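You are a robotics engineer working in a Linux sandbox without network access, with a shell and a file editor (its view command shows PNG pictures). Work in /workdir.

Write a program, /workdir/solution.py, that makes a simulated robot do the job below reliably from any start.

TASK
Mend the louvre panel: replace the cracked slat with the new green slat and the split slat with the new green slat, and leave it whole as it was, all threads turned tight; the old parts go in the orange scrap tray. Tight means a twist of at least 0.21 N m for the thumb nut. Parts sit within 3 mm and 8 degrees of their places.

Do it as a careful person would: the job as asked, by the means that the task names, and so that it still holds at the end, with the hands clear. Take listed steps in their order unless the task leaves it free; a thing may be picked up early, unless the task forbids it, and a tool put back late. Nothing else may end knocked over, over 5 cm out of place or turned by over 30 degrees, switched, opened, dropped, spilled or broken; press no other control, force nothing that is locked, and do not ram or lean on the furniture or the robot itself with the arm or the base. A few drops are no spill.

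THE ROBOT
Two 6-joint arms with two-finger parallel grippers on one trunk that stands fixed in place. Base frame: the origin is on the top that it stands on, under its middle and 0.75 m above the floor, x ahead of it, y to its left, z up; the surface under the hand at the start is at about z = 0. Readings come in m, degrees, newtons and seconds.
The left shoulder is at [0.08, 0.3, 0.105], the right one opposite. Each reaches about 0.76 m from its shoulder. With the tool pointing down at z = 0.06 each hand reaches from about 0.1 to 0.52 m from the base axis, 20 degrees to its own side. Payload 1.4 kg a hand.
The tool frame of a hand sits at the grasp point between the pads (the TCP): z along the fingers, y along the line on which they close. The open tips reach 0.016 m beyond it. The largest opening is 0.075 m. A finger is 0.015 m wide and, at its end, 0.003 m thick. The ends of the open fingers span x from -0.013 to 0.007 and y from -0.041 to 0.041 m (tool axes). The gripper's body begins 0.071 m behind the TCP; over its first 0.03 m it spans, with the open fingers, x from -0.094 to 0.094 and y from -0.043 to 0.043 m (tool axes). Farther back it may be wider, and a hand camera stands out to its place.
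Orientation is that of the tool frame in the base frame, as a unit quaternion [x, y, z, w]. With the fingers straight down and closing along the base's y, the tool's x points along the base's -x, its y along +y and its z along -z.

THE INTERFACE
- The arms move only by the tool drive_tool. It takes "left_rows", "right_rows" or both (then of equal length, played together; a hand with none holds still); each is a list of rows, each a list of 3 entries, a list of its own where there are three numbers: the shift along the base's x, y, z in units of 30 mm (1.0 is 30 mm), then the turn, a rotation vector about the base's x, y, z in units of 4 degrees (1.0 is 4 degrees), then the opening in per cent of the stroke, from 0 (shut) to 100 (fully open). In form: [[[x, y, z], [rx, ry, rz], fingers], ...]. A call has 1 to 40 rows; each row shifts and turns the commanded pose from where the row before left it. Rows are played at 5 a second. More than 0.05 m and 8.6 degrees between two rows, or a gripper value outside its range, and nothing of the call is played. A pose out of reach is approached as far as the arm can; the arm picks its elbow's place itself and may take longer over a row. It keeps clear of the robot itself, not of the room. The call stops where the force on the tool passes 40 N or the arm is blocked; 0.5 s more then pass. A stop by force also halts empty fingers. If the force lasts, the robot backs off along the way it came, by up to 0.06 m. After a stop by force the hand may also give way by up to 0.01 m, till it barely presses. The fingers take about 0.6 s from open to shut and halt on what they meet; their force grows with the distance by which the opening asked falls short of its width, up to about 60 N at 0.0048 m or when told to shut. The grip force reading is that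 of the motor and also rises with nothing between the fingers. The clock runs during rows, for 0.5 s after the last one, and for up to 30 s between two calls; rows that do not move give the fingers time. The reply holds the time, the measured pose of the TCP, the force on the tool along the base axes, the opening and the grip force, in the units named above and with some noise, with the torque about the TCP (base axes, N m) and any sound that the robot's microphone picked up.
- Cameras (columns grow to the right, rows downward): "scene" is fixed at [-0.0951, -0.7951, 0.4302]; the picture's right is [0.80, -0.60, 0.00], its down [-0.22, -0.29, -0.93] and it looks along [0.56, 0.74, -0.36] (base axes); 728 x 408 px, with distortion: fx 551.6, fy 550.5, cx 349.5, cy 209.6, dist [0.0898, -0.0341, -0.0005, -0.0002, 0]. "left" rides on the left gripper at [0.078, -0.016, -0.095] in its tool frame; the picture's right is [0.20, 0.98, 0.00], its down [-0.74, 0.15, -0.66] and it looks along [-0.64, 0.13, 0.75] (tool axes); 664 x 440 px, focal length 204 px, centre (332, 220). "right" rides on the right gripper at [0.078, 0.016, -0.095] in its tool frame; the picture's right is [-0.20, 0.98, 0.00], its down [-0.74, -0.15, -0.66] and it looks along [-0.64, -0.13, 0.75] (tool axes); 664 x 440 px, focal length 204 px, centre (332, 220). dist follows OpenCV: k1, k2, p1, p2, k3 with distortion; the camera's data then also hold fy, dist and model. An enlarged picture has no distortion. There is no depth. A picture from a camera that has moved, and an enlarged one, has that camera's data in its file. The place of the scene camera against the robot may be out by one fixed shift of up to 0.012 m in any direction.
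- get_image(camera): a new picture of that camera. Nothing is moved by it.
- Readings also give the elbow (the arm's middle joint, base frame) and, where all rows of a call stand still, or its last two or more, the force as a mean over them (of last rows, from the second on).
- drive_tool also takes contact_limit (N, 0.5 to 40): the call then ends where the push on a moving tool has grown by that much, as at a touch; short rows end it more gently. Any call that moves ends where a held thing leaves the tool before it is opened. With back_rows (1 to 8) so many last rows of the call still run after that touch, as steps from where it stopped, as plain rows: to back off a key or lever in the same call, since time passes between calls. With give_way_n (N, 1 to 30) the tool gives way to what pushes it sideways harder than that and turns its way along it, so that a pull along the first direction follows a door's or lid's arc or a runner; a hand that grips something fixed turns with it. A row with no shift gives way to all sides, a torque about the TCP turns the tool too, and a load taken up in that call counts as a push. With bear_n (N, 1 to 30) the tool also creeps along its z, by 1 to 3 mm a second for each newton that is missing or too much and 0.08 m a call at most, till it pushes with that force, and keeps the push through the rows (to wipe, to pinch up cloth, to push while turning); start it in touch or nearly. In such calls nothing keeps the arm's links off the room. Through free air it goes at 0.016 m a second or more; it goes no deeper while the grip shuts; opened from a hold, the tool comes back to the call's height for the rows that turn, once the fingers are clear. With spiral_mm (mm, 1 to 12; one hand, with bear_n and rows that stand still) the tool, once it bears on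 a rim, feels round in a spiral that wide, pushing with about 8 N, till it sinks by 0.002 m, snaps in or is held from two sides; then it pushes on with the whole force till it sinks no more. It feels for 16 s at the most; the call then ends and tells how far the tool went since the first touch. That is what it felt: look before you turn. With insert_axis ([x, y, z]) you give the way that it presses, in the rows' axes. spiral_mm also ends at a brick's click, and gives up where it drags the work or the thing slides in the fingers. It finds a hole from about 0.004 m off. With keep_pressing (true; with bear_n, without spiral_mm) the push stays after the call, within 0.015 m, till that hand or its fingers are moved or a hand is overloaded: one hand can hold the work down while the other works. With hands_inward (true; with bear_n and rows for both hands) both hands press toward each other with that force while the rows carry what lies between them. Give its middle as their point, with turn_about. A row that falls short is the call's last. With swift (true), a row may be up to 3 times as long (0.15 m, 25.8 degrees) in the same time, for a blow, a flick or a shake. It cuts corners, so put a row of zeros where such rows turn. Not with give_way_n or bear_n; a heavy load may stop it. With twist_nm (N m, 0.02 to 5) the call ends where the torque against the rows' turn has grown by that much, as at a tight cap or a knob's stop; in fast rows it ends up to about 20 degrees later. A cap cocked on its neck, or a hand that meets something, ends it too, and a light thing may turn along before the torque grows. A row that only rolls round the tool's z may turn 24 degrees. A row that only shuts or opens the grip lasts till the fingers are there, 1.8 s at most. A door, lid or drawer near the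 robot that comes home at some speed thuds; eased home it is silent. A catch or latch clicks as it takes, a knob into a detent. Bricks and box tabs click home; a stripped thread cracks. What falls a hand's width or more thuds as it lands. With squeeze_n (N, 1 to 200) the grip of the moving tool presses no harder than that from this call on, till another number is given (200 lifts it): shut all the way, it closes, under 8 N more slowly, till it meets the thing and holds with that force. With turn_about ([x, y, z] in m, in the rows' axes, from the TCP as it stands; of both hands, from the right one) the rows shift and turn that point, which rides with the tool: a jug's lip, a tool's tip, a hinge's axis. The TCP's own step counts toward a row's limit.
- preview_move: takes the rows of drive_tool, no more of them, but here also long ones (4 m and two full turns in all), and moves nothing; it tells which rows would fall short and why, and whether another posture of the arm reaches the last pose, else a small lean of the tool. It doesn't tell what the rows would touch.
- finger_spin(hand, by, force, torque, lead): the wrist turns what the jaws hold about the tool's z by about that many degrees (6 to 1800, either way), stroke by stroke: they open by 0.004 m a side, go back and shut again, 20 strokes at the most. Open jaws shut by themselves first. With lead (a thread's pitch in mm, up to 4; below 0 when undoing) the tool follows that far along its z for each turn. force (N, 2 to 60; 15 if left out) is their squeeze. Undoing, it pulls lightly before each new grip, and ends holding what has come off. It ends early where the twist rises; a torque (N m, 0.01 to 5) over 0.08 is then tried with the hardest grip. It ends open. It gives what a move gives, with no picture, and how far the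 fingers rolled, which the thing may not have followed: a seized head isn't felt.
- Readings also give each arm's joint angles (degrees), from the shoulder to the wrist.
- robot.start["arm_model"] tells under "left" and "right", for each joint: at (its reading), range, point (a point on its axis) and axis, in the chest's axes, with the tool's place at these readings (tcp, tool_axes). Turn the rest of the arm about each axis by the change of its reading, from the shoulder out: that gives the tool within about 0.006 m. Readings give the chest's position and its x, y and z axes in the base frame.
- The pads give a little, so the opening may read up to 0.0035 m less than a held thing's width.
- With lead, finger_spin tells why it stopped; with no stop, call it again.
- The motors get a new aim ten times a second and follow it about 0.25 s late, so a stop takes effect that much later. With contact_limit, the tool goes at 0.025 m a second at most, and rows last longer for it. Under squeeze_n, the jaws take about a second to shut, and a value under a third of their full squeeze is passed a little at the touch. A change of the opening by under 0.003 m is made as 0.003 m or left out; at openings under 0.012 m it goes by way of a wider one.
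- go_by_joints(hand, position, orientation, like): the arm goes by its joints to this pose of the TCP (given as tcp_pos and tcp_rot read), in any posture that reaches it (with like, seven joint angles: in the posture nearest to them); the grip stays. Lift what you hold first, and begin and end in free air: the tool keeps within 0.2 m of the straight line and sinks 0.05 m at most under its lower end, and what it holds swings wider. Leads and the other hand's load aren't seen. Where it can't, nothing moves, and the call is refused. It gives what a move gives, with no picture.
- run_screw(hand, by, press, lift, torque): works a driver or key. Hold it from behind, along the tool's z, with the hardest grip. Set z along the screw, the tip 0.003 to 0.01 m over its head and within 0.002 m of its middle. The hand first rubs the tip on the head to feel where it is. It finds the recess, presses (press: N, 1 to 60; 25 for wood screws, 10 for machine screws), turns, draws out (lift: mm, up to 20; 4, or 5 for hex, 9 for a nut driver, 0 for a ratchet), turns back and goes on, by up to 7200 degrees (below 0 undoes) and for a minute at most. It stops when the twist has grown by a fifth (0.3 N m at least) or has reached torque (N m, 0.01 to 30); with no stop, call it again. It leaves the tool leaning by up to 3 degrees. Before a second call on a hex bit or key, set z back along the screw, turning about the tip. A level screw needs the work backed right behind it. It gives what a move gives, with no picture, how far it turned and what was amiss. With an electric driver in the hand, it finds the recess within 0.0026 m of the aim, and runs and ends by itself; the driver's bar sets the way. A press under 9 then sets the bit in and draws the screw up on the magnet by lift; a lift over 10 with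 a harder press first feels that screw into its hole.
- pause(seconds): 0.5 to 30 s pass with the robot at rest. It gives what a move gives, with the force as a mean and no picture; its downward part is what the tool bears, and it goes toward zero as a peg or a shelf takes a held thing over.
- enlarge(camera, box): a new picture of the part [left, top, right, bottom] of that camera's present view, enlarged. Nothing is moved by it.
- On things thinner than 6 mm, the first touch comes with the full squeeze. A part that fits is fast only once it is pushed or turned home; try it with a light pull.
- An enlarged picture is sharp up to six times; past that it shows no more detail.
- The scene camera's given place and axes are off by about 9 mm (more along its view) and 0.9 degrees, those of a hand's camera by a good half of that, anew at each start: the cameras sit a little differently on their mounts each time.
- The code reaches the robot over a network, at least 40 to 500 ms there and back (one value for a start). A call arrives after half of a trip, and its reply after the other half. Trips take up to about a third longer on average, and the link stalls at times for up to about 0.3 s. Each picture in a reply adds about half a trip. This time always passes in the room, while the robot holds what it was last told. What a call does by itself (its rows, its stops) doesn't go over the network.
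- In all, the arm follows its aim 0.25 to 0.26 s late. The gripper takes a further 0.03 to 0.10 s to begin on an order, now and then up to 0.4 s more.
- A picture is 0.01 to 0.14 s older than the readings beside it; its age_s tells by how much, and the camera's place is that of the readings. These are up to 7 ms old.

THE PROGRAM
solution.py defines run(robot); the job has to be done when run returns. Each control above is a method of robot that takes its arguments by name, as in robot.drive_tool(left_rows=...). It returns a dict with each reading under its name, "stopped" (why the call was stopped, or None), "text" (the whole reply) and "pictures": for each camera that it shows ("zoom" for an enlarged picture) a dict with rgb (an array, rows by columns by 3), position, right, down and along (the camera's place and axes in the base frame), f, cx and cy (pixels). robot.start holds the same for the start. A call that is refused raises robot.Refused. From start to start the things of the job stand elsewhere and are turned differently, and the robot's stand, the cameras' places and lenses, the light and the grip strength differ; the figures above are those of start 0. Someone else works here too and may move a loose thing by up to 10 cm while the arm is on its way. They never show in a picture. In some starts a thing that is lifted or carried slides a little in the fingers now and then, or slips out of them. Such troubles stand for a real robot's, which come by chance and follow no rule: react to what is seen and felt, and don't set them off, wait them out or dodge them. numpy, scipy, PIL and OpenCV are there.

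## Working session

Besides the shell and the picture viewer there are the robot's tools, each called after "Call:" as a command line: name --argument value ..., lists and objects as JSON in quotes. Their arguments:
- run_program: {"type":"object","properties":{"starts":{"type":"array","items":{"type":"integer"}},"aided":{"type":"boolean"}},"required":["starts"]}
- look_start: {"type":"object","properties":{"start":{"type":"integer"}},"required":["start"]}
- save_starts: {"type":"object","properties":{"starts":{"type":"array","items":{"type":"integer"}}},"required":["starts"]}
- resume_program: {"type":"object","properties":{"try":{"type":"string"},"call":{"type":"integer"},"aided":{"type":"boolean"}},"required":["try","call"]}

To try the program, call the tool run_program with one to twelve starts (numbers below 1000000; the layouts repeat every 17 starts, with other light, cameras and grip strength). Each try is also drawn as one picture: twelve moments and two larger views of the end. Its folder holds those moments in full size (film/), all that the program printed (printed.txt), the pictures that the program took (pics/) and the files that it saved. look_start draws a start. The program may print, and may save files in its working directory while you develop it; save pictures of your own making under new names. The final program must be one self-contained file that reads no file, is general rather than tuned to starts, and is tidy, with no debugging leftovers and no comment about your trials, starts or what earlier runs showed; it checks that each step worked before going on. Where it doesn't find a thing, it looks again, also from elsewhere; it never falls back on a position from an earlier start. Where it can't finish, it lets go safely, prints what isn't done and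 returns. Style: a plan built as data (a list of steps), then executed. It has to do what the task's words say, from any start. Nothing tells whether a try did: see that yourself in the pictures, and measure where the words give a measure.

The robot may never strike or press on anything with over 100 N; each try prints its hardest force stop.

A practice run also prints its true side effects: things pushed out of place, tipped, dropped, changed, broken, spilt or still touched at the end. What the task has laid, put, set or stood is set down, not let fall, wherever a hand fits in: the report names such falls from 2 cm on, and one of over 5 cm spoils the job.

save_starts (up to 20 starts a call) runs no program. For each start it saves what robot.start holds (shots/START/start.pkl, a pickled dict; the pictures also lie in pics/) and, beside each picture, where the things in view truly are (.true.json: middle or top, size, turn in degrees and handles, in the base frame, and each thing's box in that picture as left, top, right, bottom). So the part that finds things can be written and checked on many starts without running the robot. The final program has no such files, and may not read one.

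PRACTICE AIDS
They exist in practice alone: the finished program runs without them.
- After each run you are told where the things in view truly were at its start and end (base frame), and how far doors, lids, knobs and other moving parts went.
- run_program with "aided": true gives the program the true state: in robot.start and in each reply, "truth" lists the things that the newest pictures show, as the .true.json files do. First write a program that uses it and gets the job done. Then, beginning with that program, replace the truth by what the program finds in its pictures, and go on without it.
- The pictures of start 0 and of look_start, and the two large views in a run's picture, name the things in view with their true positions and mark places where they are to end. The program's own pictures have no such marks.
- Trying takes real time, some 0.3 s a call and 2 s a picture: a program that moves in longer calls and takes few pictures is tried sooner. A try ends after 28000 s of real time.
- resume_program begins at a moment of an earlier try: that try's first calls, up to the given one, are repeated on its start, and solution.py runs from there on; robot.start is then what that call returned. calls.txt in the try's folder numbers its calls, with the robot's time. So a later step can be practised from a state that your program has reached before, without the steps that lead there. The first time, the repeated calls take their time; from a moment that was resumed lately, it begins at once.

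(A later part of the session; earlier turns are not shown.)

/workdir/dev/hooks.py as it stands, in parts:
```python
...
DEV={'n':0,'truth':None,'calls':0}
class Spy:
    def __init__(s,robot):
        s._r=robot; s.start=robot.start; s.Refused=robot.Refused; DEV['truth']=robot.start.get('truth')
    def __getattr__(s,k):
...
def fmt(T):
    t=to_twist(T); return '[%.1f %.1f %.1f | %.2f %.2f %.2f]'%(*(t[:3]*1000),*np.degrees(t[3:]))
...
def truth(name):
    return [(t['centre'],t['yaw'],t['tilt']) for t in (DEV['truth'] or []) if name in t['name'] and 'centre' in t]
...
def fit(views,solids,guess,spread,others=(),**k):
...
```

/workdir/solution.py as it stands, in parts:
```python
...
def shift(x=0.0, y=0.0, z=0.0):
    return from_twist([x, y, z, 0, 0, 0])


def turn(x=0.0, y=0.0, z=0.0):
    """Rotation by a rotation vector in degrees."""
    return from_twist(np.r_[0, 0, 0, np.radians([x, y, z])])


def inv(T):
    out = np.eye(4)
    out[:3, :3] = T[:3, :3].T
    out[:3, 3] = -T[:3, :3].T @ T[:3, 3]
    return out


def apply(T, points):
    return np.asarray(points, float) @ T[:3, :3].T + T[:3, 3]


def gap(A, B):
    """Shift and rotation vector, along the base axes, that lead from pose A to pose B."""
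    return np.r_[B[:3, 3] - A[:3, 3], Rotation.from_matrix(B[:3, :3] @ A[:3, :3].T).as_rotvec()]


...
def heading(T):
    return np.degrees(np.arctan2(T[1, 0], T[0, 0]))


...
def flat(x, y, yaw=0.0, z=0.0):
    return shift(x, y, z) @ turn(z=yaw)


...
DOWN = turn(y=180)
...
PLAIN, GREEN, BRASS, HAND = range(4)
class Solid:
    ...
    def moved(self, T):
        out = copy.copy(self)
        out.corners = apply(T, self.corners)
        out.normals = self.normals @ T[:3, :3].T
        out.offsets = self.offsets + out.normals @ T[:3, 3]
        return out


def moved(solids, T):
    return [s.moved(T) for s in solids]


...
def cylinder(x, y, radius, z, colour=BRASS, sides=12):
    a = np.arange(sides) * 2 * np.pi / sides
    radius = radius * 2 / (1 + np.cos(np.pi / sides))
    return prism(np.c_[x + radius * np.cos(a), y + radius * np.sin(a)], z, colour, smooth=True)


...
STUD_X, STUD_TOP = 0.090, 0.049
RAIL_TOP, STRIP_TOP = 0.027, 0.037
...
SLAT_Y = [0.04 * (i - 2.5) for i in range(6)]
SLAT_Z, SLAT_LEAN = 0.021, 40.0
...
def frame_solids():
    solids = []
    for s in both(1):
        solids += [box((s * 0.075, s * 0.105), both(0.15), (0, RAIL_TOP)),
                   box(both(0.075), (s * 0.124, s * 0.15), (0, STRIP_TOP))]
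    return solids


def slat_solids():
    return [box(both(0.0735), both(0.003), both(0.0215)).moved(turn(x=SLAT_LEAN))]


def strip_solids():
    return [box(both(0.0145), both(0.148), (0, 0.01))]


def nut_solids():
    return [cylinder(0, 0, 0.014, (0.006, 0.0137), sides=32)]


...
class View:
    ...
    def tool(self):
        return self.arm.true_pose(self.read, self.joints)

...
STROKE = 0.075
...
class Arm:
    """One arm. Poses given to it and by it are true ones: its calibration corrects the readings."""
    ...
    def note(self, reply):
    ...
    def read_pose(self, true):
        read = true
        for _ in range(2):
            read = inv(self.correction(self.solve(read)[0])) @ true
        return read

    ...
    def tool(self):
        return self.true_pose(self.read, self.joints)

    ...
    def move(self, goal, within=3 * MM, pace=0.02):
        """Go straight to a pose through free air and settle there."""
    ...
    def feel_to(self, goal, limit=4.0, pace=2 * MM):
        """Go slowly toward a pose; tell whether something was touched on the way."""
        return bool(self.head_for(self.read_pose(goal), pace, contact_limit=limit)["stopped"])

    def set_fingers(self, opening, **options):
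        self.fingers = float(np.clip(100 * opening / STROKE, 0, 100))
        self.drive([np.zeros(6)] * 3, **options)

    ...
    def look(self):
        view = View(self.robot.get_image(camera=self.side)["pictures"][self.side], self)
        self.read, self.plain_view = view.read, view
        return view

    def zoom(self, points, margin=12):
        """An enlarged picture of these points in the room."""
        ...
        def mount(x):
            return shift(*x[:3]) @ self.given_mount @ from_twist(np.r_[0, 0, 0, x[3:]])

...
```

View /workdir/start0/pics/000_scene.png

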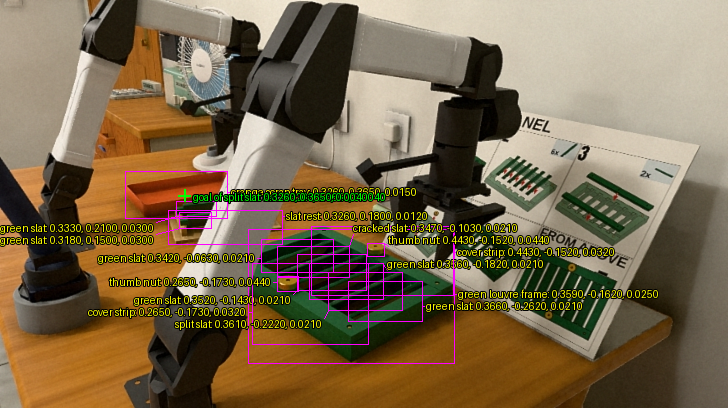

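```bash
cd /workdir && ls runs/006_start5 runs/006_start5/pics | head -120; tail -5 runs/006_start5/calls.txt; cat tile.py
```

```text
runs/006_start5:
calls.txt
f0002_001.jpg
f0012_002.jpg
f0014_003.jpg
f0016_004.jpg
f0018_005.jpg
f0020_006.jpg
f0022_007.jpg
f0024_008.jpg
f0027_009.jpg
f0031_010.jpg
f0037_011.jpg
f0041_012.jpg
f0044_013.jpg
f0047_014.jpg
f0050_015.jpg
f0053_016.jpg
f0056_017.jpg
f0059_018.jpg
f0062_019.jpg
f0065_020.jpg
f0068_021.jpg
f0072_022.jpg
f0075_023.jpg
f0078_024.jpg
film
film.png
pics
printed.txt
solution.py
v0002.pkl
v0005.pkl
v0007.pkl
v0009.pkl
v0012.pkl
v0014.pkl
v0016.pkl
v0018.pkl
v0020.pkl
v0022.pkl
v0024.pkl
v0027.pkl
v0031.pkl
v0032.pkl
v0037.pkl
v0041.pkl
v0044.pkl
v0047.pkl
v0050.pkl
v0053.pkl
v0056.pkl
v0059.pkl
v0062.pkl
v0065.pkl
v0068.pkl
v0072.pkl
v0075.pkl
v0078.pkl
v0079.pkl

runs/006_start5/pics:
000_left.json
000_left.png
000_right.json
000_right.png
000_scene.json
000_scene.png
002_right.json
002_right.png
006_right.json
006_right.png
008_zoom.json
008_zoom.png
010_zoom.json
010_zoom.png
014_right.json
014_right.png
017_right.json
017_right.png
019_right.json
019_right.png
022_right.json
022_right.png
024_right.json
024_right.png
027_right.json
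027_right.png
029_right.json
029_right.png
033_right.json
033_right.png
037_right.json
037_right.png
038_zoom.json
038_zoom.png
045_right.json
045_right.png
050_right.json
050_right.png
054_right.json
054_right.png
058_right.json
058_right.png
062_right.json
062_right.png
066_right.json
066_right.png
070_right.json
070_right.png
074_right.json
074_right.png
078_right.json
078_right.png
082_right.json
082_right.png
085_right.json
085_right.png
090_right.json
090_right.png
75 150.4 s get_image
76 151.5 s drive_tool
77 157.0 s drive_tool
78 157.1 s get_image
79 157.3 s enlarge
import sys
from PIL import Image, ImageDraw
def tile(files,out,cols=2,scale=1.0,crop=None):
    ims=[Image.open(f).convert('RGB') for f in files]
    if crop: ims=[i.crop(crop) for i in ims]
    if scale!=1: ims=[i.resize((int(i.width*scale),int(i.height*scale)),Image.LANCZOS) for i in ims]
    w=max(i.width for i in ims);h=max(i.height for i in ims)
    rows=(len(ims)+cols-1)//cols
    W=Image.new('RGB',(w*cols,h*rows))
    for k,i in enumerate(ims):
        d=ImageDraw.Draw(i); t=files[k].split('/')[-1]; d.rectangle((0,0,6*len(t)+4,11),fill=(0,0,0)); d.text((2,0),t,fill=(255,255,0))
        W.paste(i,((k%cols)*w,(k//cols)*h))
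    W.save(out)
if __name__=='__main__':
    tile(sys.argv[4:],sys.argv[1],int(sys.argv[2]),float(sys.argv[3]))
```

```bash
cd /workdir && python3 tile.py tmp/a.png 2 1.0 runs/006_start5/pics/022_right.png runs/006_start5/pics/024_right.png runs/006_start5/pics/090_right.png $(ls runs/006_start5/pics/*zoom.png | tail -1)
```

```text
(no output)
```

View /workdir/tmp/a.png

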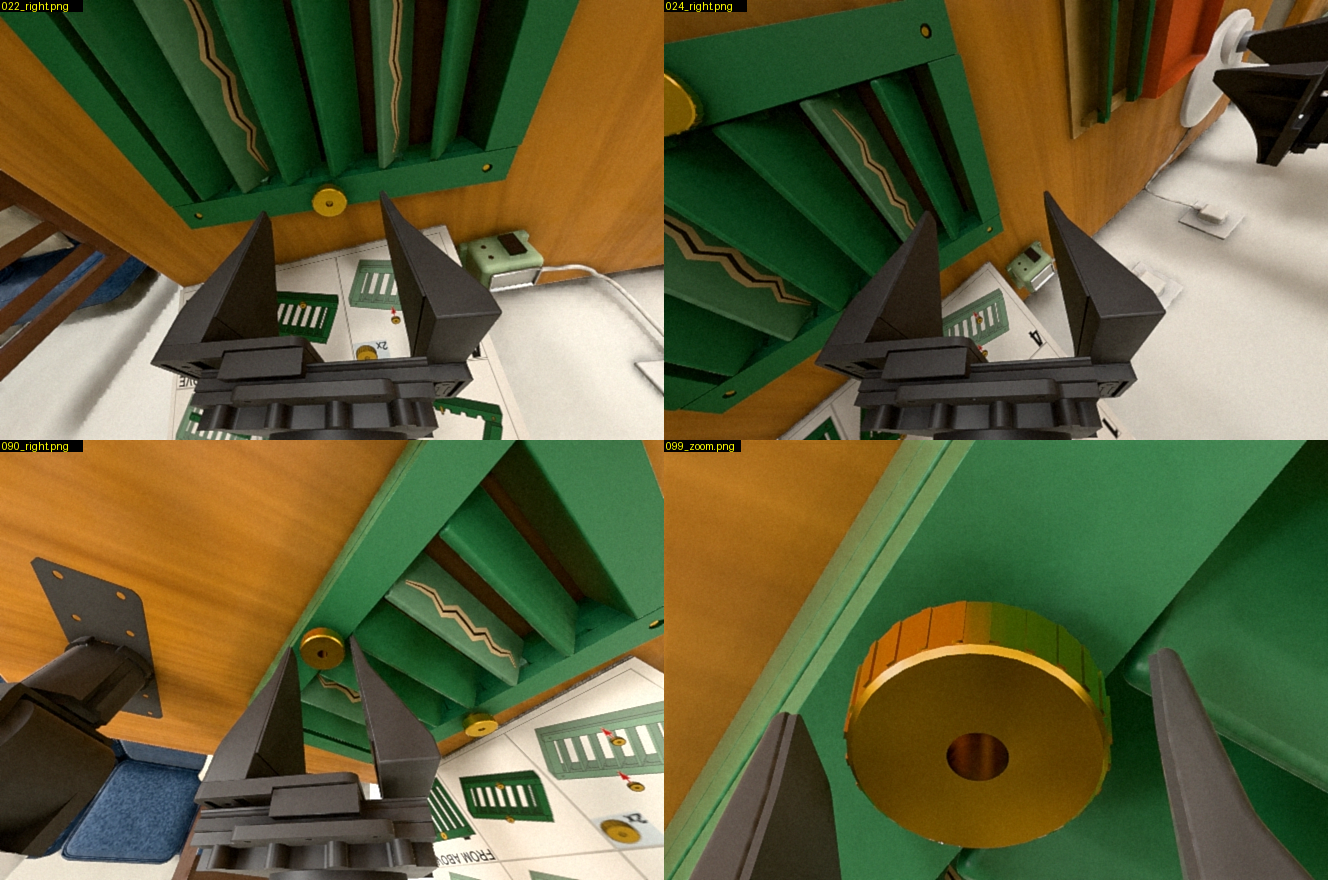

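```bash
cd /workdir && cat >> dev/hooks.py <<'EOF'
def whole(nuts=(-1,1),strips=(-1,1),slats=range(6)):
    S=frame_solids()
    for i in slats: S+=moved(slat_solids(),shift(0,SLAT_Y[i],SLAT_Z))
    for s in strips: S+=moved(strip_solids(),shift(s*STUD_X,0,RAIL_TOP))
    for s in nuts: S+=moved(nut_solids(),shift(s*STUD_X,0,STRIP_TOP))
    return S
def rows_along(a,poses,fingers):
    reads=[a.read_pose(p) for p in poses]
    return [[list(s[:3]/.03),list(np.degrees(s[3:])/4),fingers] for s in (gap(p,q) for p,q in zip(reads,reads[1:]))]
def still(f): return [[[0,0,0],[0,0,0],f]]
def restore(a,st):
    a.errors,a.mount,a.given_mount=[np.array(x) for x in st[:3]]; a.fingers=100*a.opening/STROKE
    return np.array(st[3])
def dump(a,F): print('call',DEV['calls'],DEV['clock']); print('STATE',repr((a.errors.tolist(),a.mount.tolist(),a.given_mount.tolist(),F.tolist())))
def rep(a,F,tag=''):
    r=DEV['last']; s=a.side
    print(tag,'#%d t=%.1f tool'%(DEV['calls'],DEV['clock']),fmt(inv(F)@a.tool@inv(DOWN)),'open %.1f'%(a.opening*1000),'grip',r.get(s+'_grasp_force'),'F',a.force,'T',r.get(s+'_torque'),r.get('stopped'))
EOF
ST=$(grep STATE runs/006_start5/printed.txt | tail -1 | cut -d' ' -f2-)
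cat > dev/e3.py <<EOF
ST=$ST
EOF
cat >> dev/e3.py <<'EOF'
def level(F): return flat(F[0,3],F[1,3],heading(F))
def lift_park(a,F,s,y0,zz,spot,others_nuts):
    N=F@shift(s*STUD_X,0,0)
    a.move(N@flat(0,0,y0,zz)@DOWN,within=.001,pace=.005); rep(a,F,'at nut')
    a.set_fingers(0); rep(a,F,'shut')
    for dz in (.003,.008,.02):
        t=a.feel_to(N@flat(0,0,y0,zz+dz)@DOWN,limit=6); rep(a,F,'lift %s'%t)
        v=a.look(); print(truth('nut'),truth('frame'))
    a.zoom(apply(N,[(-.02,-.02,.04),(.02,.02,.07)]))
    a.move(N@flat(0,0,y0,.10)@DOWN,within=.005)
    P=flat(*spot)
    a.move(P@shift(z=.10)@DOWN,within=.005)
    zt=zz-.006-.037
    a.move(P@shift(z=zt+.008)@DOWN,within=.002,pace=.01); rep(a,np.eye(4),'over')
    t=a.feel_to(P@shift(z=zt-.004)@DOWN,limit=3,pace=.001); rep(a,np.eye(4),'down %s'%t)
    a.set_fingers(.045); v=a.look(); print(truth('nut'))
    a.move(P@shift(z=.05)@DOWN,within=.005); v=a.look(); a.zoom(apply(P,[(-.02,-.02,0),(.02,.02,.02)])); print(truth('nut'))
    a.move(P@shift(z=.11)@DOWN,within=.005)
def run(robot):
    robot=Spy(robot); DEV['calls']=79; a=Arm(robot,'right'); F=level(restore(a,ST))
    lift_park(a,F,-1,-45,.0655,(.17,-.02,30),(1,))
    a.set_fingers(.038)
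    s=1;y0=-45
    N=F@shift(s*STUD_X,0,0)
    a.move(F@flat(-.09,0,0,.10)@DOWN,within=.005); v=a.look(); a.zoom(apply(F,[(-.11,-.02,.03),(-.07,.02,.05)]))
    a.move(N@flat(0,0,y0,.085)@DOWN,within=.002)
    v=a.look(); F,q=fit([v],whole((1,)),F,(3,3,3,1,1,1))
    N=F@shift(s*STUD_X,0,0)
    for i in range(12):
        N=F@shift(s*STUD_X,0,0); zz=.0595+.0005*i
        a.move(N@flat(0,0,y0,zz)@DOWN,within=.0012,pace=.005)
        n1,n2=(15,8) if i<1 else (10,8)
        rows=still(0)+rows_along(a,[N@flat(0,0,y0+180*u,zz+.0005*u)@DOWN for u in np.linspace(0,1,n1+1)],0)+still(0)+still(a.fingers)
        rows+=rows_along(a,[N@flat(0,0,y0+180*u,zz+.0005)@DOWN for u in np.linspace(1,0,n2+1)],a.fingers)+still(a.fingers)
        r=a.note(robot.drive_tool(right_rows=rows,swift=True)); rep(a,F,'stroke %d'%i)
        if i%3==0 or i>9:
            v=a.look(); F,q=fit([v],whole(()),F,(5,5,3,1,1,5),others=moved([cylinder(s*STUD_X,0,.016,(.037,.06),HAND)],F)); print(truth('nut'),truth('frame'))
    dump(a,F)
    lift_park(a,level(F),1,-45,.0655,(.17,.04,30),())
    dump(a,F)
EOF
cat src/[a-d]_*.py dev/hooks.py dev/e3.py > solution.py && python3 -c "import ast;ast.parse(open('solution.py').read())"
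```

```text
(no output)
```

Call:
resume_program --try "006_start5" --call 79 --aided true

```text
start 5: the program crashed; ended at 157 s after 0 calls; force stops 0; side effects: none; picture: runs/007_start5/film.png
truly, at the start (base frame, m): green louvre frame middle [0.33, -0.169, 0.025], turned -99.0 degrees; green slat middle [0.341, -0.07, 0.021], turned -99.0 degrees; green slat middle [0.33, 0.225, 0.03], turned -91.0 degrees; green slat middle [0.328, -0.149, 0.021], turned -99.0 degrees; green slat middle [0.321, -0.188, 0.021], turned -99.0 degrees; green slat middle [0.329, 0.163, 0.03], turned -91.0 degrees; green slat middle [0.308, -0.267, 0.021], turned -99.0 degrees; cover strip middle [0.236, -0.154, 0.032], turned -99.0 degrees; cover strip middle [0.413, -0.183, 0.032], turned -99.0 degrees; thumb nut middle [0.236, -0.154, 0.044], turned -99.0 degrees; thumb nut middle [0.413, -0.183, 0.044], turned -99.0 degrees; cracked slat middle [0.334, -0.109, 0.021], turned -99.0 degrees; split slat middle [0.315, -0.228, 0.021], turned -99.0 degrees; orange scrap tray top [0.333, 0.362, 0.004], turned -88.0 degrees; orange scrap tray middle [0.333, 0.362, 0.015], turned -88.0 degrees; slat rest middle [0.33, 0.194, 0.012], turned -91.0 degrees
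truly, at the end (base frame, m): green louvre frame middle [0.33, -0.17, 0.025], turned -99.0 degrees; green slat middle [0.34, -0.07, 0.021], turned -99.0 degrees; green slat middle [0.33, 0.225, 0.03], turned -91.0 degrees; green slat middle [0.327, -0.149, 0.021], turned -99.0 degrees; green slat middle [0.321, -0.189, 0.021], turned -99.0 degrees; green slat middle [0.329, 0.163, 0.03], turned -91.0 degrees; green slat middle [0.309, -0.268, 0.021], turned -99.0 degrees; cover strip middle [0.235, -0.155, 0.032], turned -99.0 degrees; cover strip middle [0.413, -0.183, 0.032], turned -99.0 degrees; thumb nut middle [0.236, -0.155, 0.05], turned -105.0 degrees; thumb nut middle [0.413, -0.183, 0.044], turned -99.0 degrees; cracked slat middle [0.334, -0.11, 0.021], turned -99.0 degrees; split slat middle [0.315, -0.228, 0.021], turned -99.0 degrees; orange scrap tray top [0.333, 0.362, 0.004], turned -88.0 degrees; orange scrap tray middle [0.333, 0.362, 0.015], turned -88.0 degrees; slat rest middle [0.33, 0.194, 0.012], turned -91.0 degrees
Traceback (most recent call last):
  File "solution.py", line 666, in run
    robot=Spy(robot); DEV['calls']=79; a=Arm(robot,'right'); F=level(restore(a,ST))
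                                         ~~~^^^^^^^^^^^^^^^
  File "solution.py", line 410, in __init__
    self.given_mount = self.mount = inv(self.read) @ camera_pose(start["pictures"][side])
                                                                 ~~~~~~~~~~~~~~~~~^^^^^^
KeyError: 'right'
```

```bash
cd /workdir && python3 - <<'EOF'
s=open('dev/hooks.py').read()
s=s.replace("s._r=robot; s.start=robot.start;","s._r=robot; s.start=dict(robot.start); s.start['pictures']={**{k:dict(position=[0,0,0],right=[1,0,0],down=[0,1,0],along=[0,0,1]) for k in('left','right')},**s.start.get('pictures',{})}; DEV['last']=s.start; DEV['clock']=s.start['clock'];")
open('dev/hooks.py','w').write(s)
EOF
cat src/[a-d]_*.py dev/hooks.py dev/e3.py > solution.py
```

```text
(no output)
```

Call:
resume_program --try "006_start5" --call 79 --aided true

```text
start 5: the program ran to its end; ended at 295 s after 81 calls; force stops 0; side effects: none; picture: runs/008_start5/film.png
truly, at the start (base frame, m): green louvre frame middle [0.33, -0.169, 0.025], turned -99.0 degrees; green slat middle [0.341, -0.07, 0.021], turned -99.0 degrees; green slat middle [0.33, 0.225, 0.03], turned -91.0 degrees; green slat middle [0.328, -0.149, 0.021], turned -99.0 degrees; green slat middle [0.321, -0.188, 0.021], turned -99.0 degrees; green slat middle [0.329, 0.163, 0.03], turned -91.0 degrees; green slat middle [0.308, -0.267, 0.021], turned -99.0 degrees; cover strip middle [0.236, -0.154, 0.032], turned -99.0 degrees; cover strip middle [0.413, -0.183, 0.032], turned -99.0 degrees; thumb nut middle [0.236, -0.154, 0.044], turned -99.0 degrees; thumb nut middle [0.413, -0.183, 0.044], turned -99.0 degrees; cracked slat middle [0.334, -0.109, 0.021], turned -99.0 degrees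; split slat middle [0.315, -0.228, 0.021], turned -99.0 degrees; orange scrap tray top [0.333, 0.362, 0.004], turned -88.0 degrees; orange scrap tray middle [0.333, 0.362, 0.015], turned -88.0 degrees; slat rest middle [0.33, 0.194, 0.012], turned -91.0 degrees
truly, at the end (base frame, m): green louvre frame middle [0.334, -0.176, 0.025], turned -100.0 degrees; green slat middle [0.346, -0.077, 0.021], turned -100.0 degrees; green slat middle [0.33, 0.225, 0.03], turned -91.0 degrees; green slat middle [0.332, -0.156, 0.021], turned -99.0 degrees; green slat middle [0.326, -0.195, 0.021], turned -99.0 degrees; green slat middle [0.329, 0.163, 0.03], turned -91.0 degrees; green slat middle [0.312, -0.274, 0.021], turned -100.0 degrees; cover strip middle [0.24, -0.16, 0.032], turned -100.0 degrees; cover strip middle [0.418, -0.19, 0.032], turned -100.0 degrees; thumb nut middle [0.169, -0.019, 0.007], turned -20.0 degrees; thumb nut middle [0.168, 0.042, 0.007], turned -13.0 degrees; cracked slat middle [0.339, -0.116, 0.021], turned -100.0 degrees; split slat middle [0.319, -0.234, 0.021], turned -100.0 degrees; orange scrap tray top [0.333, 0.362, 0.004], turned -88.0 degrees; orange scrap tray middle [0.333, 0.362, 0.015], turned -88.0 degrees; slat rest middle [0.33, 0.194, 0.012], turned -91.0 degrees
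0.172, 0.025], -99.0, 0)]
   #146 drive_tool stopped in row 5 (right hand): the force on the tool changed by as much as was asked; the commanded pose now lies on the row's line, as far along as the tool got
lift True #146 t=278.7 tool [90.7 0.2 64.5 | -0.09 0.01 -45.01] open 26.2 grip 51.1 F [ 0.6 -0.9  3.8] T [0.08, -0.09, -0.01] stopped in row 5 (right hand): the force on the tool changed by as much as was asked; the commanded pose now lies on the row's line, as far along as the tool got
[([0.169, -0.019, 0.007], -20.0, 0), ([0.412, -0.186, 0.05], -100.0, 0)] [([0.328, -0.172, 0.025], -99.0, 0)]
over #153 t=288.7 tool [170.3 40.0 31.6 | -0.07 0.01 30.24] open 26.2 grip 50.7 F [ 0.4 -0.1  0. ] T [0.02, 0.01, -0.02] None
   #154 drive_tool stopped in row 7 (right hand): the force on the tool changed by as much as was asked; the commanded pose now lies on the row's line, as far along as the tool got
down True #154 t=290.7 tool [170.6 39.5 27.0 | -0.07 0.01 30.25] open 26.2 grip 51.0 F [0.7 1.5 0.9] T [0.02, 0.02, -0.06] stopped in row 7 (right hand): the force on the tool changed by as much as was asked; the commanded pose now lies on the row's line, as far along as the tool got
[([0.169, -0.019, 0.007], -20.0, 0), ([0.168, 0.042, 0.007], -13.0, 0)]
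[([0.169, -0.019, 0.007], -20.0, 0), ([0.168, 0.042, 0.007], -13.0, 0)]
call 160 295.3
STATE ([-0.0003619341540741307, -0.007128544007687685, 0.008890585674387209, -0.0009894477401597437, 0.035039247646842984, -0.011967093681444444, -0.0026709880622975317, 0.0041096342317502935, -0.0006697193504781423, 0.0015160621958056866, 0.0015095237335982512, 0.0009896458971617597], [[-0.20085868670400328, -0.7390640046367648, -0.6429931453956657, 0.0798959332430394], [0.9796190378711568, -0.15051305992442968, -0.1330126288461893, 0.02279923590073782], [0.0015259803183929315, -0.6566050683953434, 0.7542330246956932, -0.0911047796770927], [0.0, 0.0, 0.0, 1.0]], [[-0.20164289355883092, -0.7387053386015406, -0.6431598294349592, 0.07821131487342714], [0.9794585796380901, -0.15139662488094122, -0.13319141394247155, 0.015832757169392198], [0.0010169810997367142, -0.6568055151231933, 0.7540593352337729, -0.09513424213281299], [0.0, 0.0, 0.0, 1.0]], [[0.983366928170419, 0.18157917289348197, -0.004299831623933712, 0.3229497043103084], [-0.18157320510201, 0.9833758858044142, 0.0017431027992290385, -0.17636271669134906], [0.004544861896547964, -0.0009333754358064921, 0.9999892364623928, -0.0001234491594471042], [0.0, 0.0, 0.0, 1.0]])
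```

```bash
cd /workdir && cut -c1-260 runs/008_start5/printed.txt | grep -v "^   #"; grep "^   #" runs/008_start5/printed.txt | cut -c1-150; ls runs/008_start5/pics | grep png | tail -22
```

```text
at nut #82 t=160.2 tool [-90.6 -0.3 65.0 | -0.20 -0.16 -44.91] open 38.1 grip 0.0 F [0.6 0.5 0.4] T [0.01, -0.01, 0.0] None
shut #83 t=161.6 tool [-90.3 -0.1 64.9 | -0.21 -0.04 -44.91] open 26.6 grip 51.1 F [-0.35 -0.41 -0.04] T [-0.05, 0.02, 0.02] None
lift False #84 t=162.8 tool [-89.9 0.3 67.8 | -0.21 -0.04 -44.90] open 26.6 grip 51.1 F [-0.1 -1.4 -0.7] T [-0.02, 0.0, -0.01] None
[([0.235, -0.155, 0.054], -105.0, 0), ([0.413, -0.183, 0.044], -99.0, 0)] [([0.329, -0.17, 0.025], -99.0, 0)]
lift False #86 t=164.3 tool [-90.1 -0.4 72.7 | 0.04 -0.14 -45.01] open 26.6 grip 50.7 F [ 0.7  0.6 -1.2] T [0.03, 0.0, 0.03] None
[([0.235, -0.156, 0.058], -105.0, 0), ([0.413, -0.183, 0.044], -99.0, 0)] [([0.329, -0.17, 0.025], -99.0, 0)]
lift False #88 t=166.7 tool [-90.0 -0.2 84.9 | -0.10 -0.03 -45.01] open 26.6 grip 51.4 F [ 0.2  0.2 -1. ] T [0.0, -0.01, -0.02] None
[([0.235, -0.156, 0.071], -105.0, 0), ([0.413, -0.183, 0.044], -99.0, 0)] [([0.329, -0.17, 0.025], -99.0, 0)]
over #94 t=175.1 tool [170.3 -20.5 30.7 | -0.13 -0.06 30.01] open 26.2 grip 50.7 F [ 0.5 -0.1 -0.2] T [-0.01, -0.01, -0.02] None
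down True #95 t=177.8 tool [169.9 -20.4 24.4 | -0.01 -0.07 30.01] open 26.2 grip 51.0 F [-0.3  0.4  0.3] T [-0.03, -0.01, 0.01] stopped in row 11 (right hand): the force on the tool changed by as much as was asked; the commanded pose now lies on the row's line
[([0.169, -0.019, 0.007], -20.0, 0), ([0.413, -0.183, 0.044], -99.0, 0)]
[([0.169, -0.019, 0.007], -20.0, 0), ([0.413, -0.183, 0.044], -99.0, 0)]
   fit [107] 13 [324.5 -174.8 -0.1 | -0.05 -0.38 -9.82] moved [0.4 0.5 -0.1 | -0.01 -0.38 0.20] 0.82
stroke 0 #110 t=198.7 tool [89.4 0.1 56.5 | -0.68 0.22 -44.63] open 38.1 grip 0.0 F [0.3 0.4 0.9] T [-0.02, 0.02, 0.0] None
   fit [111] 12 [324.2 -174.5 0.4 | 0.13 -0.38 -9.84] moved [-0.4 0.2 0.5 | 0.18 0.02 -0.02] 0.80
[([0.169, -0.019, 0.007], -20.0, 0), ([0.413, -0.183, 0.045], 81.0, 0)] [([0.329, -0.17, 0.025], -99.0, 0)]
stroke 1 #113 t=205.4 tool [90.2 1.2 60.2 | 0.11 0.09 -45.04] open 38.1 grip 0.1 F [1.3 0.1 0.4] T [0.02, 0.03, 0.0] None
stroke 2 #115 t=211.9 tool [90.0 -0.7 62.3 | 0.01 -0.15 -45.04] open 38.1 grip 0.1 F [ 0.4 -0.2  0. ] T [0.01, 0.0, -0.01] None
stroke 3 #117 t=218.3 tool [90.4 0.2 60.6 | 0.23 -0.01 -45.14] open 38.1 grip 0.0 F [ 1.5 -0.3  0.3] T [0.0, -0.01, 0.0] None
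   fit [118] 12 [323.9 -175.2 -0.4 | -0.03 -0.34 -10.05] moved [-0.1 -0.7 -0.8 | -0.17 0.03 -0.21] 0.77
[([0.169, -0.019, 0.007], -20.0, 0), ([0.413, -0.184, 0.046], -101.0, 0)] [([0.329, -0.171, 0.025], -99.0, 0)]
stroke 4 #120 t=225.0 tool [90.4 0.1 61.2 | -0.42 -0.05 -44.67] open 38.1 grip 0.0 F [ 0.9 -0.1  0.3] T [0.01, 0.0, 0.0] None
stroke 5 #122 t=231.4 tool [90.0 -0.1 62.8 | 0.28 0.13 -45.34] open 38.1 grip 0.1 F [0.2 0.4 0.3] T [-0.01, 0.01, 0.0] None
stroke 6 #124 t=237.9 tool [90.5 -0.1 63.0 | -0.05 -0.25 -44.83] open 38.1 grip 0.1 F [1.2 0.2 1.1] T [0.03, 0.03, 0.01] None
   fit [125] 12 [323.4 -175.9 -0.1 | 0.04 -0.19 -10.29] moved [-0.4 -0.8 0.3 | 0.06 0.15 -0.25] 0.75
[([0.169, -0.019, 0.007], -20.0, 0), ([0.412, -0.185, 0.048], 79.0, 0)] [([0.328, -0.171, 0.025], -99.0, 0)]
stroke 7 #127 t=244.5 tool [89.9 0.4 63.4 | -0.08 0.06 -44.83] open 38.1 grip 0.0 F [-1.8 -0.2 -1. ] T [-0.02, -0.01, 0.02] None
stroke 8 #129 t=250.8 tool [90.3 0.4 64.3 | 0.02 0.18 -45.25] open 38.1 grip 0.1 F [0.8 0.5 0.6] T [-0.03, 0.03, 0.01] None
stroke 9 #131 t=257.3 tool [90.2 -0.4 63.5 | -0.08 -0.06 -44.68] open 38.1 grip 0.1 F [ 1.1 -0.3  0.3] T [0.03, 0.01, 0.01] None
   fit [132] 12 [323.3 -176.4 0.0 | -0.07 -0.27 -10.42] moved [-0.0 -0.5 0.2 | -0.10 -0.08 -0.12] 0.76
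[([0.169, -0.019, 0.007], -20.0, 0), ([0.412, -0.185, 0.049], -101.0, 0)] [([0.328, -0.172, 0.025], -99.0, 0)]
stroke 10 #134 t=263.9 tool [90.2 0.7 65.8 | 0.13 -0.17 -44.97] open 38.1 grip 0.0 F [0.4 0.8 0.1] T [0.0, 0.0, -0.02] None
   fit [135] 12 [323.2 -176.6 -0.4 | -0.05 -0.25 -10.41] moved [-0.1 -0.3 -0.4 | 0.02 0.02 0.01] 0.77
[([0.169, -0.019, 0.007], -20.0, 0), ([0.412, -0.185, 0.05], 79.0, 0)] [([0.328, -0.172, 0.025], -99.0, 0)]
stroke 11 #138 t=271.6 tool [89.9 -0.5 63.9 | -0.16 0.26 -44.97] open 38.1 grip 0.0 F [-0.6 -1.4 -0.3] T [-0.03, -0.03, -0.04] None
   fit [139] 12 [322.9 -176.4 -0.1 | -0.08 -0.25 -10.46] moved [-0.3 0.2 0.2 | -0.03 -0.01 -0.05] 0.76
[([0.169, -0.019, 0.007], -20.0, 0), ([0.411, -0.186, 0.05], -100.0, 0)] [([0.328, -0.172, 0.025], -99.0, 0)]
call 139 271.6
STATE ([-0.0003619341540741307, -0.007128544007687685, 0.008890585674387209, -0.0009894477401597437, 0.035039247646842984, -0.011967093681444444, -0.0026709880622975317, 0.0041096342317502935, -0.0006697193504781423, 0.0015160621958056866, 0.001509523733598251
at nut #140 t=272.8 tool [89.9 -0.3 64.7 | -0.09 0.01 -44.91] open 38.1 grip 0.0 F [ 0.5 -0.6  0.5] T [0.02, 0.02, -0.02] None
shut #141 t=274.2 tool [90.3 -0.2 64.7 | 0.16 -0.09 -44.92] open 26.2 grip 50.7 F [1.14 0.53 0.3 ] T [-0.1, 0.11, -0.01] None
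lift True #142 t=275.5 tool [90.0 -0.1 64.6 | 0.04 -0.10 -45.07] open 26.2 grip 51.0 F [ 1.2 -0.5  0.3] T [-0.01, -0.01, -0.03] stopped in row 3 (right hand): the force on the tool changed by as much as was asked; the commanded pose now lies on the row's line,
[([0.169, -0.019, 0.007], -20.0, 0), ([0.411, -0.186, 0.05], -100.0, 0)] [([0.328, -0.172, 0.025], -99.0, 0)]
lift True #144 t=277.0 tool [90.1 0.1 64.5 | 0.04 -0.10 -45.02] open 26.2 grip 51.1 F [-0.1 -1.1  2.2] T [0.01, -0.05, -0.03] stopped in row 4 (right hand): the force on the tool changed by as much as was asked; the commanded pose now lies on the row's line, a
[([0.169, -0.019, 0.007], -20.0, 0), ([0.411, -0.186, 0.05], -100.0, 0)] [([0.328, -0.172, 0.025], -99.0, 0)]
lift True #146 t=278.7 tool [90.7 0.2 64.5 | -0.09 0.01 -45.01] open 26.2 grip 51.1 F [ 0.6 -0.9  3.8] T [0.08, -0.09, -0.01] stopped in row 5 (right hand): the force on the tool changed by as much as was asked; the commanded pose now lies on the row's line, a
[([0.169, -0.019, 0.007], -20.0, 0), ([0.412, -0.186, 0.05], -100.0, 0)] [([0.328, -0.172, 0.025], -99.0, 0)]
over #153 t=288.7 tool [170.3 40.0 31.6 | -0.07 0.01 30.24] open 26.2 grip 50.7 F [ 0.4 -0.1  0. ] T [0.02, 0.01, -0.02] None
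down True #154 t=290.7 tool [170.6 39.5 27.0 | -0.07 0.01 30.25] open 26.2 grip 51.0 F [0.7 1.5 0.9] T [0.02, 0.02, -0.06] stopped in row 7 (right hand): the force on the tool changed by as much as was asked; the commanded pose now lies on the row's line, as f
[([0.169, -0.019, 0.007], -20.0, 0), ([0.168, 0.042, 0.007], -13.0, 0)]
[([0.169, -0.019, 0.007], -20.0, 0), ([0.168, 0.042, 0.007], -13.0, 0)]
call 160 295.3
STATE ([-0.0003619341540741307, -0.007128544007687685, 0.008890585674387209, -0.0009894477401597437, 0.035039247646842984, -0.011967093681444444, -0.0026709880622975317, 0.0041096342317502935, -0.0006697193504781423, 0.0015160621958056866, 0.001509523733598251
   #95 drive_tool stopped in row 11 (right hand): the force on the tool changed by as much as was asked; the commanded pose now lies on the row's line
   #142 drive_tool stopped in row 3 (right hand): the force on the tool changed by as much as was asked; the commanded pose now lies on the row's line
   #144 drive_tool stopped in row 4 (right hand): the force on the tool changed by as much as was asked; the commanded pose now lies on the row's line
   #146 drive_tool stopped in row 5 (right hand): the force on the tool changed by as much as was asked; the commanded pose now lies on the row's line
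   #154 drive_tool stopped in row 7 (right hand): the force on the tool changed by as much as was asked; the commanded pose now lies on the row's line
109_right.png
112_right.png
113_zoom.png
121_right.png
123_right.png
124_zoom.png
128_right.png
129_zoom.png
132_right.png
136_right.png
145_right.png
154_right.png
162_right.png
165_right.png
170_right.png
174_right.png
176_right.png
179_right.png
180_zoom.png
188_right.png
191_right.png
192_zoom.png
```

```bash
cd /workdir && R=runs/008_start5; sed -n 140,160p $R/calls.txt; P=$R/pics; python3 tile.py tmp/a.png 3 0.8 $P/113_zoom.png $P/124_zoom.png $P/129_zoom.png $P/179_right.png $P/180_zoom.png $P/192_zoom.png
```

```text
140 272.8 s drive_tool
141 274.2 s drive_tool
142 275.5 s drive_tool
143 275.5 s get_image
144 277.0 s drive_tool
145 277.1 s get_image
146 278.7 s drive_tool
147 278.8 s get_image
148 278.9 s enlarge
149 280.1 s drive_tool
150 281.1 s drive_tool
151 282.1 s drive_tool
152 286.3 s drive_tool
153 288.7 s drive_tool
154 290.7 s drive_tool
155 292.1 s drive_tool
156 292.2 s get_image
157 293.4 s drive_tool
158 293.5 s get_image
159 293.6 s enlarge
160 295.3 s drive_tool
```

View /workdir/tmp/a.png

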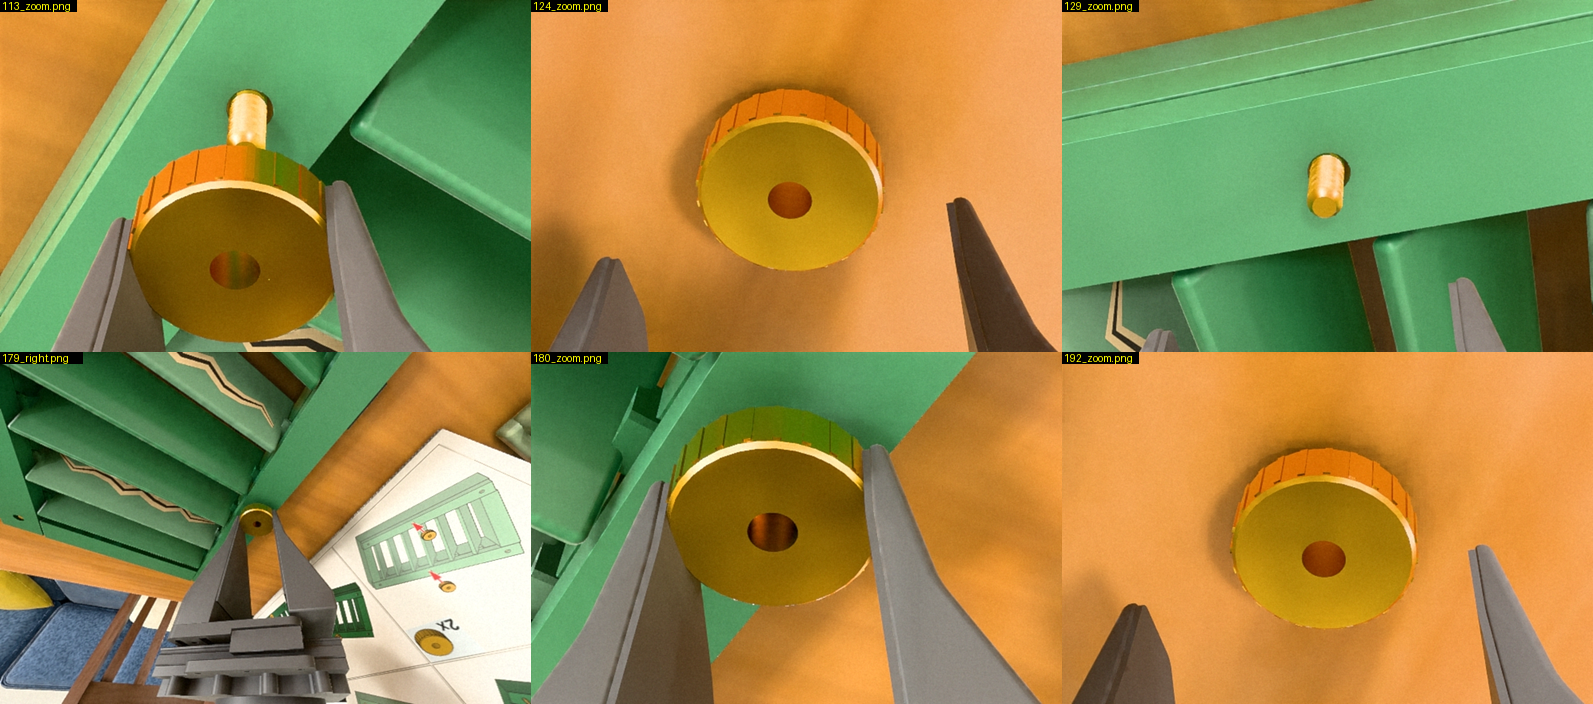

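View /workdir/runs/008_start5/film.png

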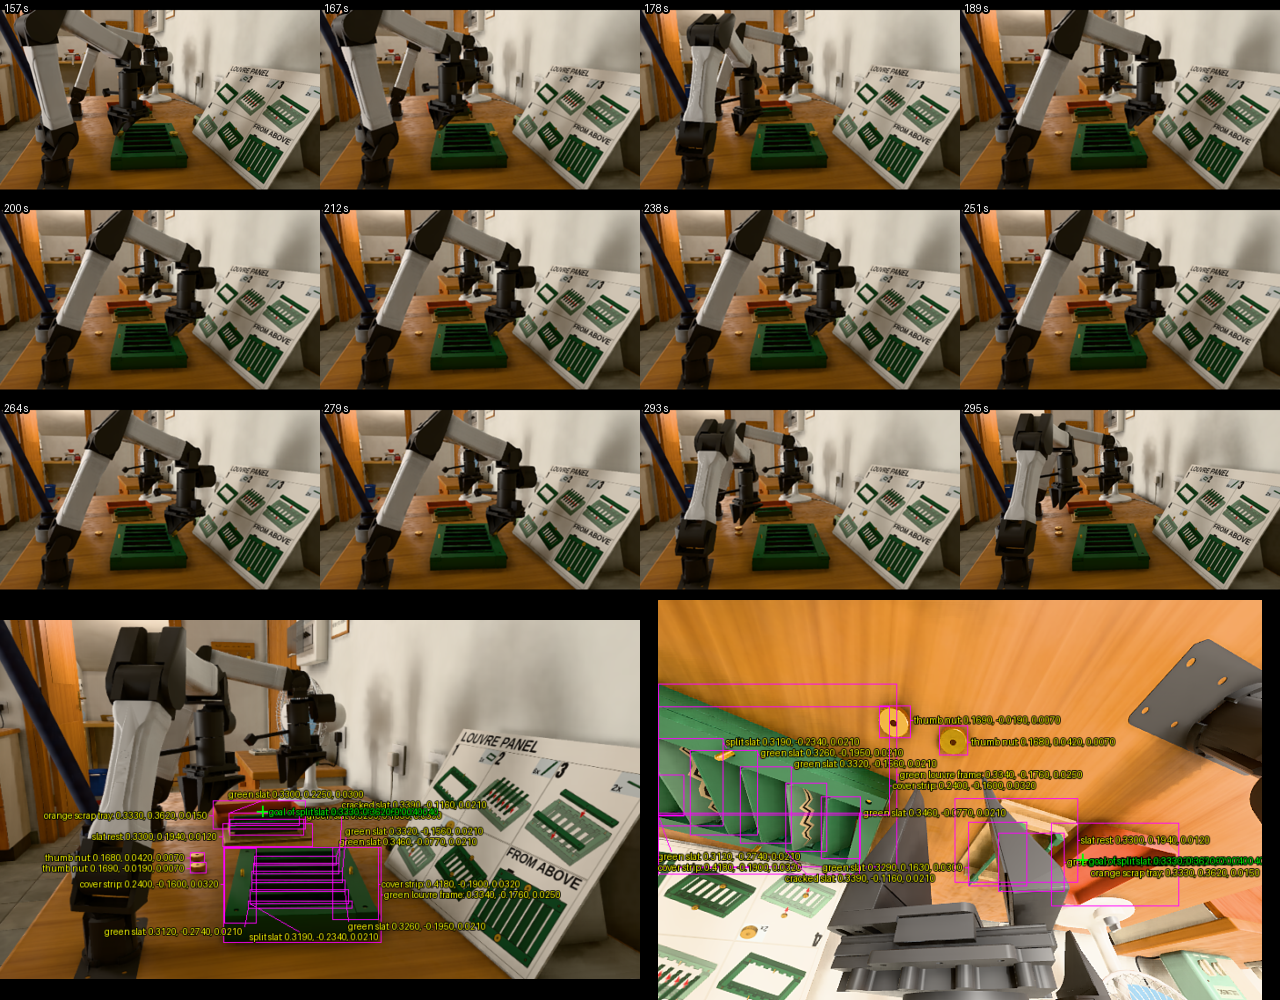

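```bash
cd /workdir && ST=$(grep STATE runs/008_start5/printed.txt | tail -1 | cut -d' ' -f2-)
cat > dev/e4.py <<EOF
ST=$ST
EOF
cat >> dev/e4.py <<'EOF'
def level(F): return flat(F[0,3],F[1,3],heading(F))
def run(robot):
    robot=Spy(robot); DEV['calls']=160; a=Arm(robot,'right'); F=level(restore(a,ST))
    a.set_fingers(.038)
    a.move(F@flat(-.04,0,0,.13)@DOWN,within=.01)
    v=a.look(); F,q=fit([v],whole(()),F,(10,10,3,1,1,3),reaches=(10,5,3,1.5)); F=level(F)
    left=[-1,1]
    for s,y in ((-1,-.45),(1,-.395)):
        G=lambda z: F@flat(s*STUD_X,-.012,90,z)@DOWN
        a.move(G(.085),within=.002)
        v=a.look(); F,q=fit([v],whole((),left),F,(3,3,3,1,1,1))
        a.move(G(.06),within=.001)
        t=a.feel_to(G(.046),limit=3); rep(a,F,'down %s'%t)
        a.move(G(.046),within=.0008); rep(a,F,'at')
        v=a.look(); a.zoom(apply(F,[(s*STUD_X-.02,-.03,.03),(s*STUD_X+.02,.01,.05)]))
        a.set_fingers(0); rep(a,F,'shut')
        for z in (.058,.075):
            t=a.feel_to(G(z),limit=6); rep(a,F,'lift %s'%t)
            v=a.look(); print(truth('strip'),truth('frame'))
        a.zoom(apply(F,[(s*STUD_X-.02,-.02,.03),(s*STUD_X+.02,.02,.07)]))
        a.zoom(apply(F,[(s*STUD_X-.02,-.15,.03),(s*STUD_X+.02,-.12,.07)]))
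        left.remove(s)
        a.move(G(.10),within=.005)
        a.move(flat(.31,-.25,90,.11)@DOWN,within=.01)
        a.move(flat(.31,-.3,0,.11)@DOWN,within=.01)
        P=flat(.30,y,0)
        a.move(P@shift(z=.10)@DOWN,within=.005)
        v=a.look()
        a.move(P@shift(z=.028)@DOWN,within=.002,pace=.01); rep(a,np.eye(4),'over')
        t=a.feel_to(P@shift(z=.012)@DOWN,limit=3,pace=.001); rep(a,np.eye(4),'down %s'%t)
        a.set_fingers(.038); v=a.look(); print(truth('strip'))
        a.move(P@shift(z=.11)@DOWN,within=.01); v=a.look()
    dump(a,F)
    a.set_fingers(.075)
    for p,yaw,roll,Z in (((.06,0,.10),0,0,[(.09,-.06),(.09,.02),(.09,.06)]),((-.09,-.02,.10),0,0,[(-.09,-.06),(-.09,0.02),(-.09,-.135)]),((.07,-.08,.09),90,0,[(.09,-.06),(.09,-.135),(.09,-.1)]),((-.07,-.02,.09),90,0,[(-.09,-.06),(-.09,-.135),(-.09,0)]),((.07,.1,.09),-30,0,[(.09,.06),(.09,.135)]),((0,0,.13),0,35,[(.09,.06),(-.09,0.06)])):
        a.move(F@flat(p[0],p[1],yaw,p[2])@turn(x=roll)@DOWN,within=.01)
        v=a.look(); G,q=fit([v],whole((),()),F,(5,5,5,2,2,2))
        for x,y in Z: a.zoom(apply(F,[(x-.02,y-.02,.015),(x+.02,y+.02,.04)]),margin=4)
    dump(a,F)
EOF
cat src/[a-d]_*.py dev/hooks.py dev/e4.py > solution.py
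```

```text
(no output)
```

Call:
resume_program --try "008_start5" --call 160 --aided true

```text
start 5: the program ran to its end; ended at 413 s after 100 calls; force stops 0; side effects: none; picture: runs/009_start5/film.png
truly, at the start (base frame, m): green louvre frame middle [0.33, -0.169, 0.025], turned -99.0 degrees; green slat middle [0.341, -0.07, 0.021], turned -99.0 degrees; green slat middle [0.33, 0.225, 0.03], turned -91.0 degrees; green slat middle [0.328, -0.149, 0.021], turned -99.0 degrees; green slat middle [0.321, -0.188, 0.021], turned -99.0 degrees; green slat middle [0.329, 0.163, 0.03], turned -91.0 degrees; green slat middle [0.308, -0.267, 0.021], turned -99.0 degrees; cover strip middle [0.236, -0.154, 0.032], turned -99.0 degrees; cover strip middle [0.413, -0.183, 0.032], turned -99.0 degrees; thumb nut middle [0.236, -0.154, 0.044], turned -99.0 degrees; thumb nut middle [0.413, -0.183, 0.044], turned -99.0 degrees; cracked slat middle [0.334, -0.109, 0.021], turned -99.0 degrees; split slat middle [0.315, -0.228, 0.021], turned -99.0 degrees; orange scrap tray top [0.333, 0.362, 0.004], turned -88.0 degrees; orange scrap tray middle [0.333, 0.362, 0.015], turned -88.0 degrees; slat rest middle [0.33, 0.194, 0.012], turned -91.0 degrees
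truly, at the end (base frame, m): green louvre frame middle [0.345, -0.184, 0.025], turned -100.0 degrees; green slat middle [0.357, -0.084, 0.021], turned -100.0 degrees; green slat middle [0.33, 0.225, 0.03], turned -91.0 degrees; green slat middle [0.343, -0.163, 0.021], turned -100.0 degrees; green slat middle [0.337, -0.203, 0.021], turned -100.0 degrees; green slat middle [0.329, 0.163, 0.03], turned -91.0 degrees; green slat middle [0.323, -0.281, 0.021], turned -100.0 degrees; cover strip middle [0.251, -0.167, 0.032], turned -100.0 degrees; cover strip middle [0.428, -0.198, 0.032], turned -100.0 degrees; thumb nut middle [0.169, -0.019, 0.007], turned -17.0 degrees; thumb nut middle [0.196, 0.079, 0.007], turned -54.0 degrees; cracked slat middle [0.35, -0.124, 0.021], turned -100.0 degrees; split slat middle [0.329, -0.242, 0.021], turned -100.0 degrees; orange scrap tray top [0.333, 0.362, 0.004], turned -88.0 degrees; orange scrap tray middle [0.333, 0.362, 0.015], turned -88.0 degrees; slat rest middle [0.33, 0.194, 0.012], turned -91.0 degrees
968, -0.1330126288461893, 0.02279923590073782], [0.0015259803183929315, -0.6566050683953434, 0.7542330246956932, -0.0911047796770927], [0.0, 0.0, 0.0, 1.0]], [[-0.20164289355883092, -0.7387053386015406, -0.6431598294349592, 0.07821131487342714], [0.9794585796380901, -0.15139662488094122, -0.13319141394247155, 0.015832757169392198], [0.0010169810997367142, -0.6568055151231933, 0.7540593352337729, -0.09513424213281299], [0.0, 0.0, 0.0, 1.0]], [[0.9838668009327494, 0.17883049631287387, 0.00507657471609793, 0.30999423400196047], [-0.17889243086800574, 0.9837166746017021, 0.017291682645242556, -0.1829038886115785], [-0.0019016310085535038, -0.017920873278364963, 0.9998375998633215, 0.0009204517619870307], [0.0, 0.0, 0.0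, 1.0]])
   fit [234] 10 [318.4 -184.3 -0.4 | -0.40 -0.11 -10.59] moved [8.5 0.2 -1.3 | 0.64 -0.26 -0.29] 0.66
   fit [239] 10 [310.8 -183.6 3.3 | -1.26 0.19 -10.21] moved [0.9 -0.6 2.4 | -0.24 -0.04 0.10] 0.35
   fit [244] 10 [315.6 -185.2 -0.3 | -0.55 -0.26 -10.41] moved [5.9 -1.2 -1.2 | 0.50 -0.42 -0.11] 0.64
   fit [249] 10 [311.4 -182.6 -0.3 | 0.03 -0.50 -10.85] moved [1.3 0.5 -1.2 | 1.11 -0.60 -0.55] 0.50
   fit [254] 10 [311.6 -179.9 1.4 | 0.31 -0.53 -10.84] moved [1.0 3.2 0.5 | 1.38 -0.61 -0.54] 0.44
   fit [258] 10 [309.1 -182.7 -0.3 | -0.34 0.02 -10.31] moved [-0.9 0.0 -1.3 | 0.69 -0.12 -0.01] 0.61
call 260 412.5
STATE ([-0.0003619341540741307, -0.007128544007687685, 0.008890585674387209, -0.0009894477401597437, 0.035039247646842984, -0.011967093681444444, -0.0026709880622975317, 0.0041096342317502935, -0.0006697193504781423, 0.0015160621958056866, 0.0015095237335982512, 0.0009896458971617597], [[-0.20085868670400328, -0.7390640046367648, -0.6429931453956657, 0.0798959332430394], [0.9796190378711568, -0.15051305992442968, -0.1330126288461893, 0.02279923590073782], [0.0015259803183929315, -0.6566050683953434, 0.7542330246956932, -0.0911047796770927], [0.0, 0.0, 0.0, 1.0]], [[-0.20164289355883092, -0.7387053386015406, -0.6431598294349592, 0.07821131487342714], [0.9794585796380901, -0.15139662488094122, -0.13319141394247155, 0.015832757169392198], [0.0010169810997367142, -0.6568055151231933, 0.7540593352337729, -0.09513424213281299], [0.0, 0.0, 0.0, 1.0]], [[0.9838668009327494, 0.17883049631287387, 0.00507657471609793, 0.30999423400196047], [-0.17889243086800574, 0.9837166746017021, 0.017291682645242556, -0.1829038886115785], [-0.0019016310085535038, -0.017920873278364963, 0.9998375998633215, 0.0009204517619870307], [0.0, 0.0, 0.0, 1.0]])
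```

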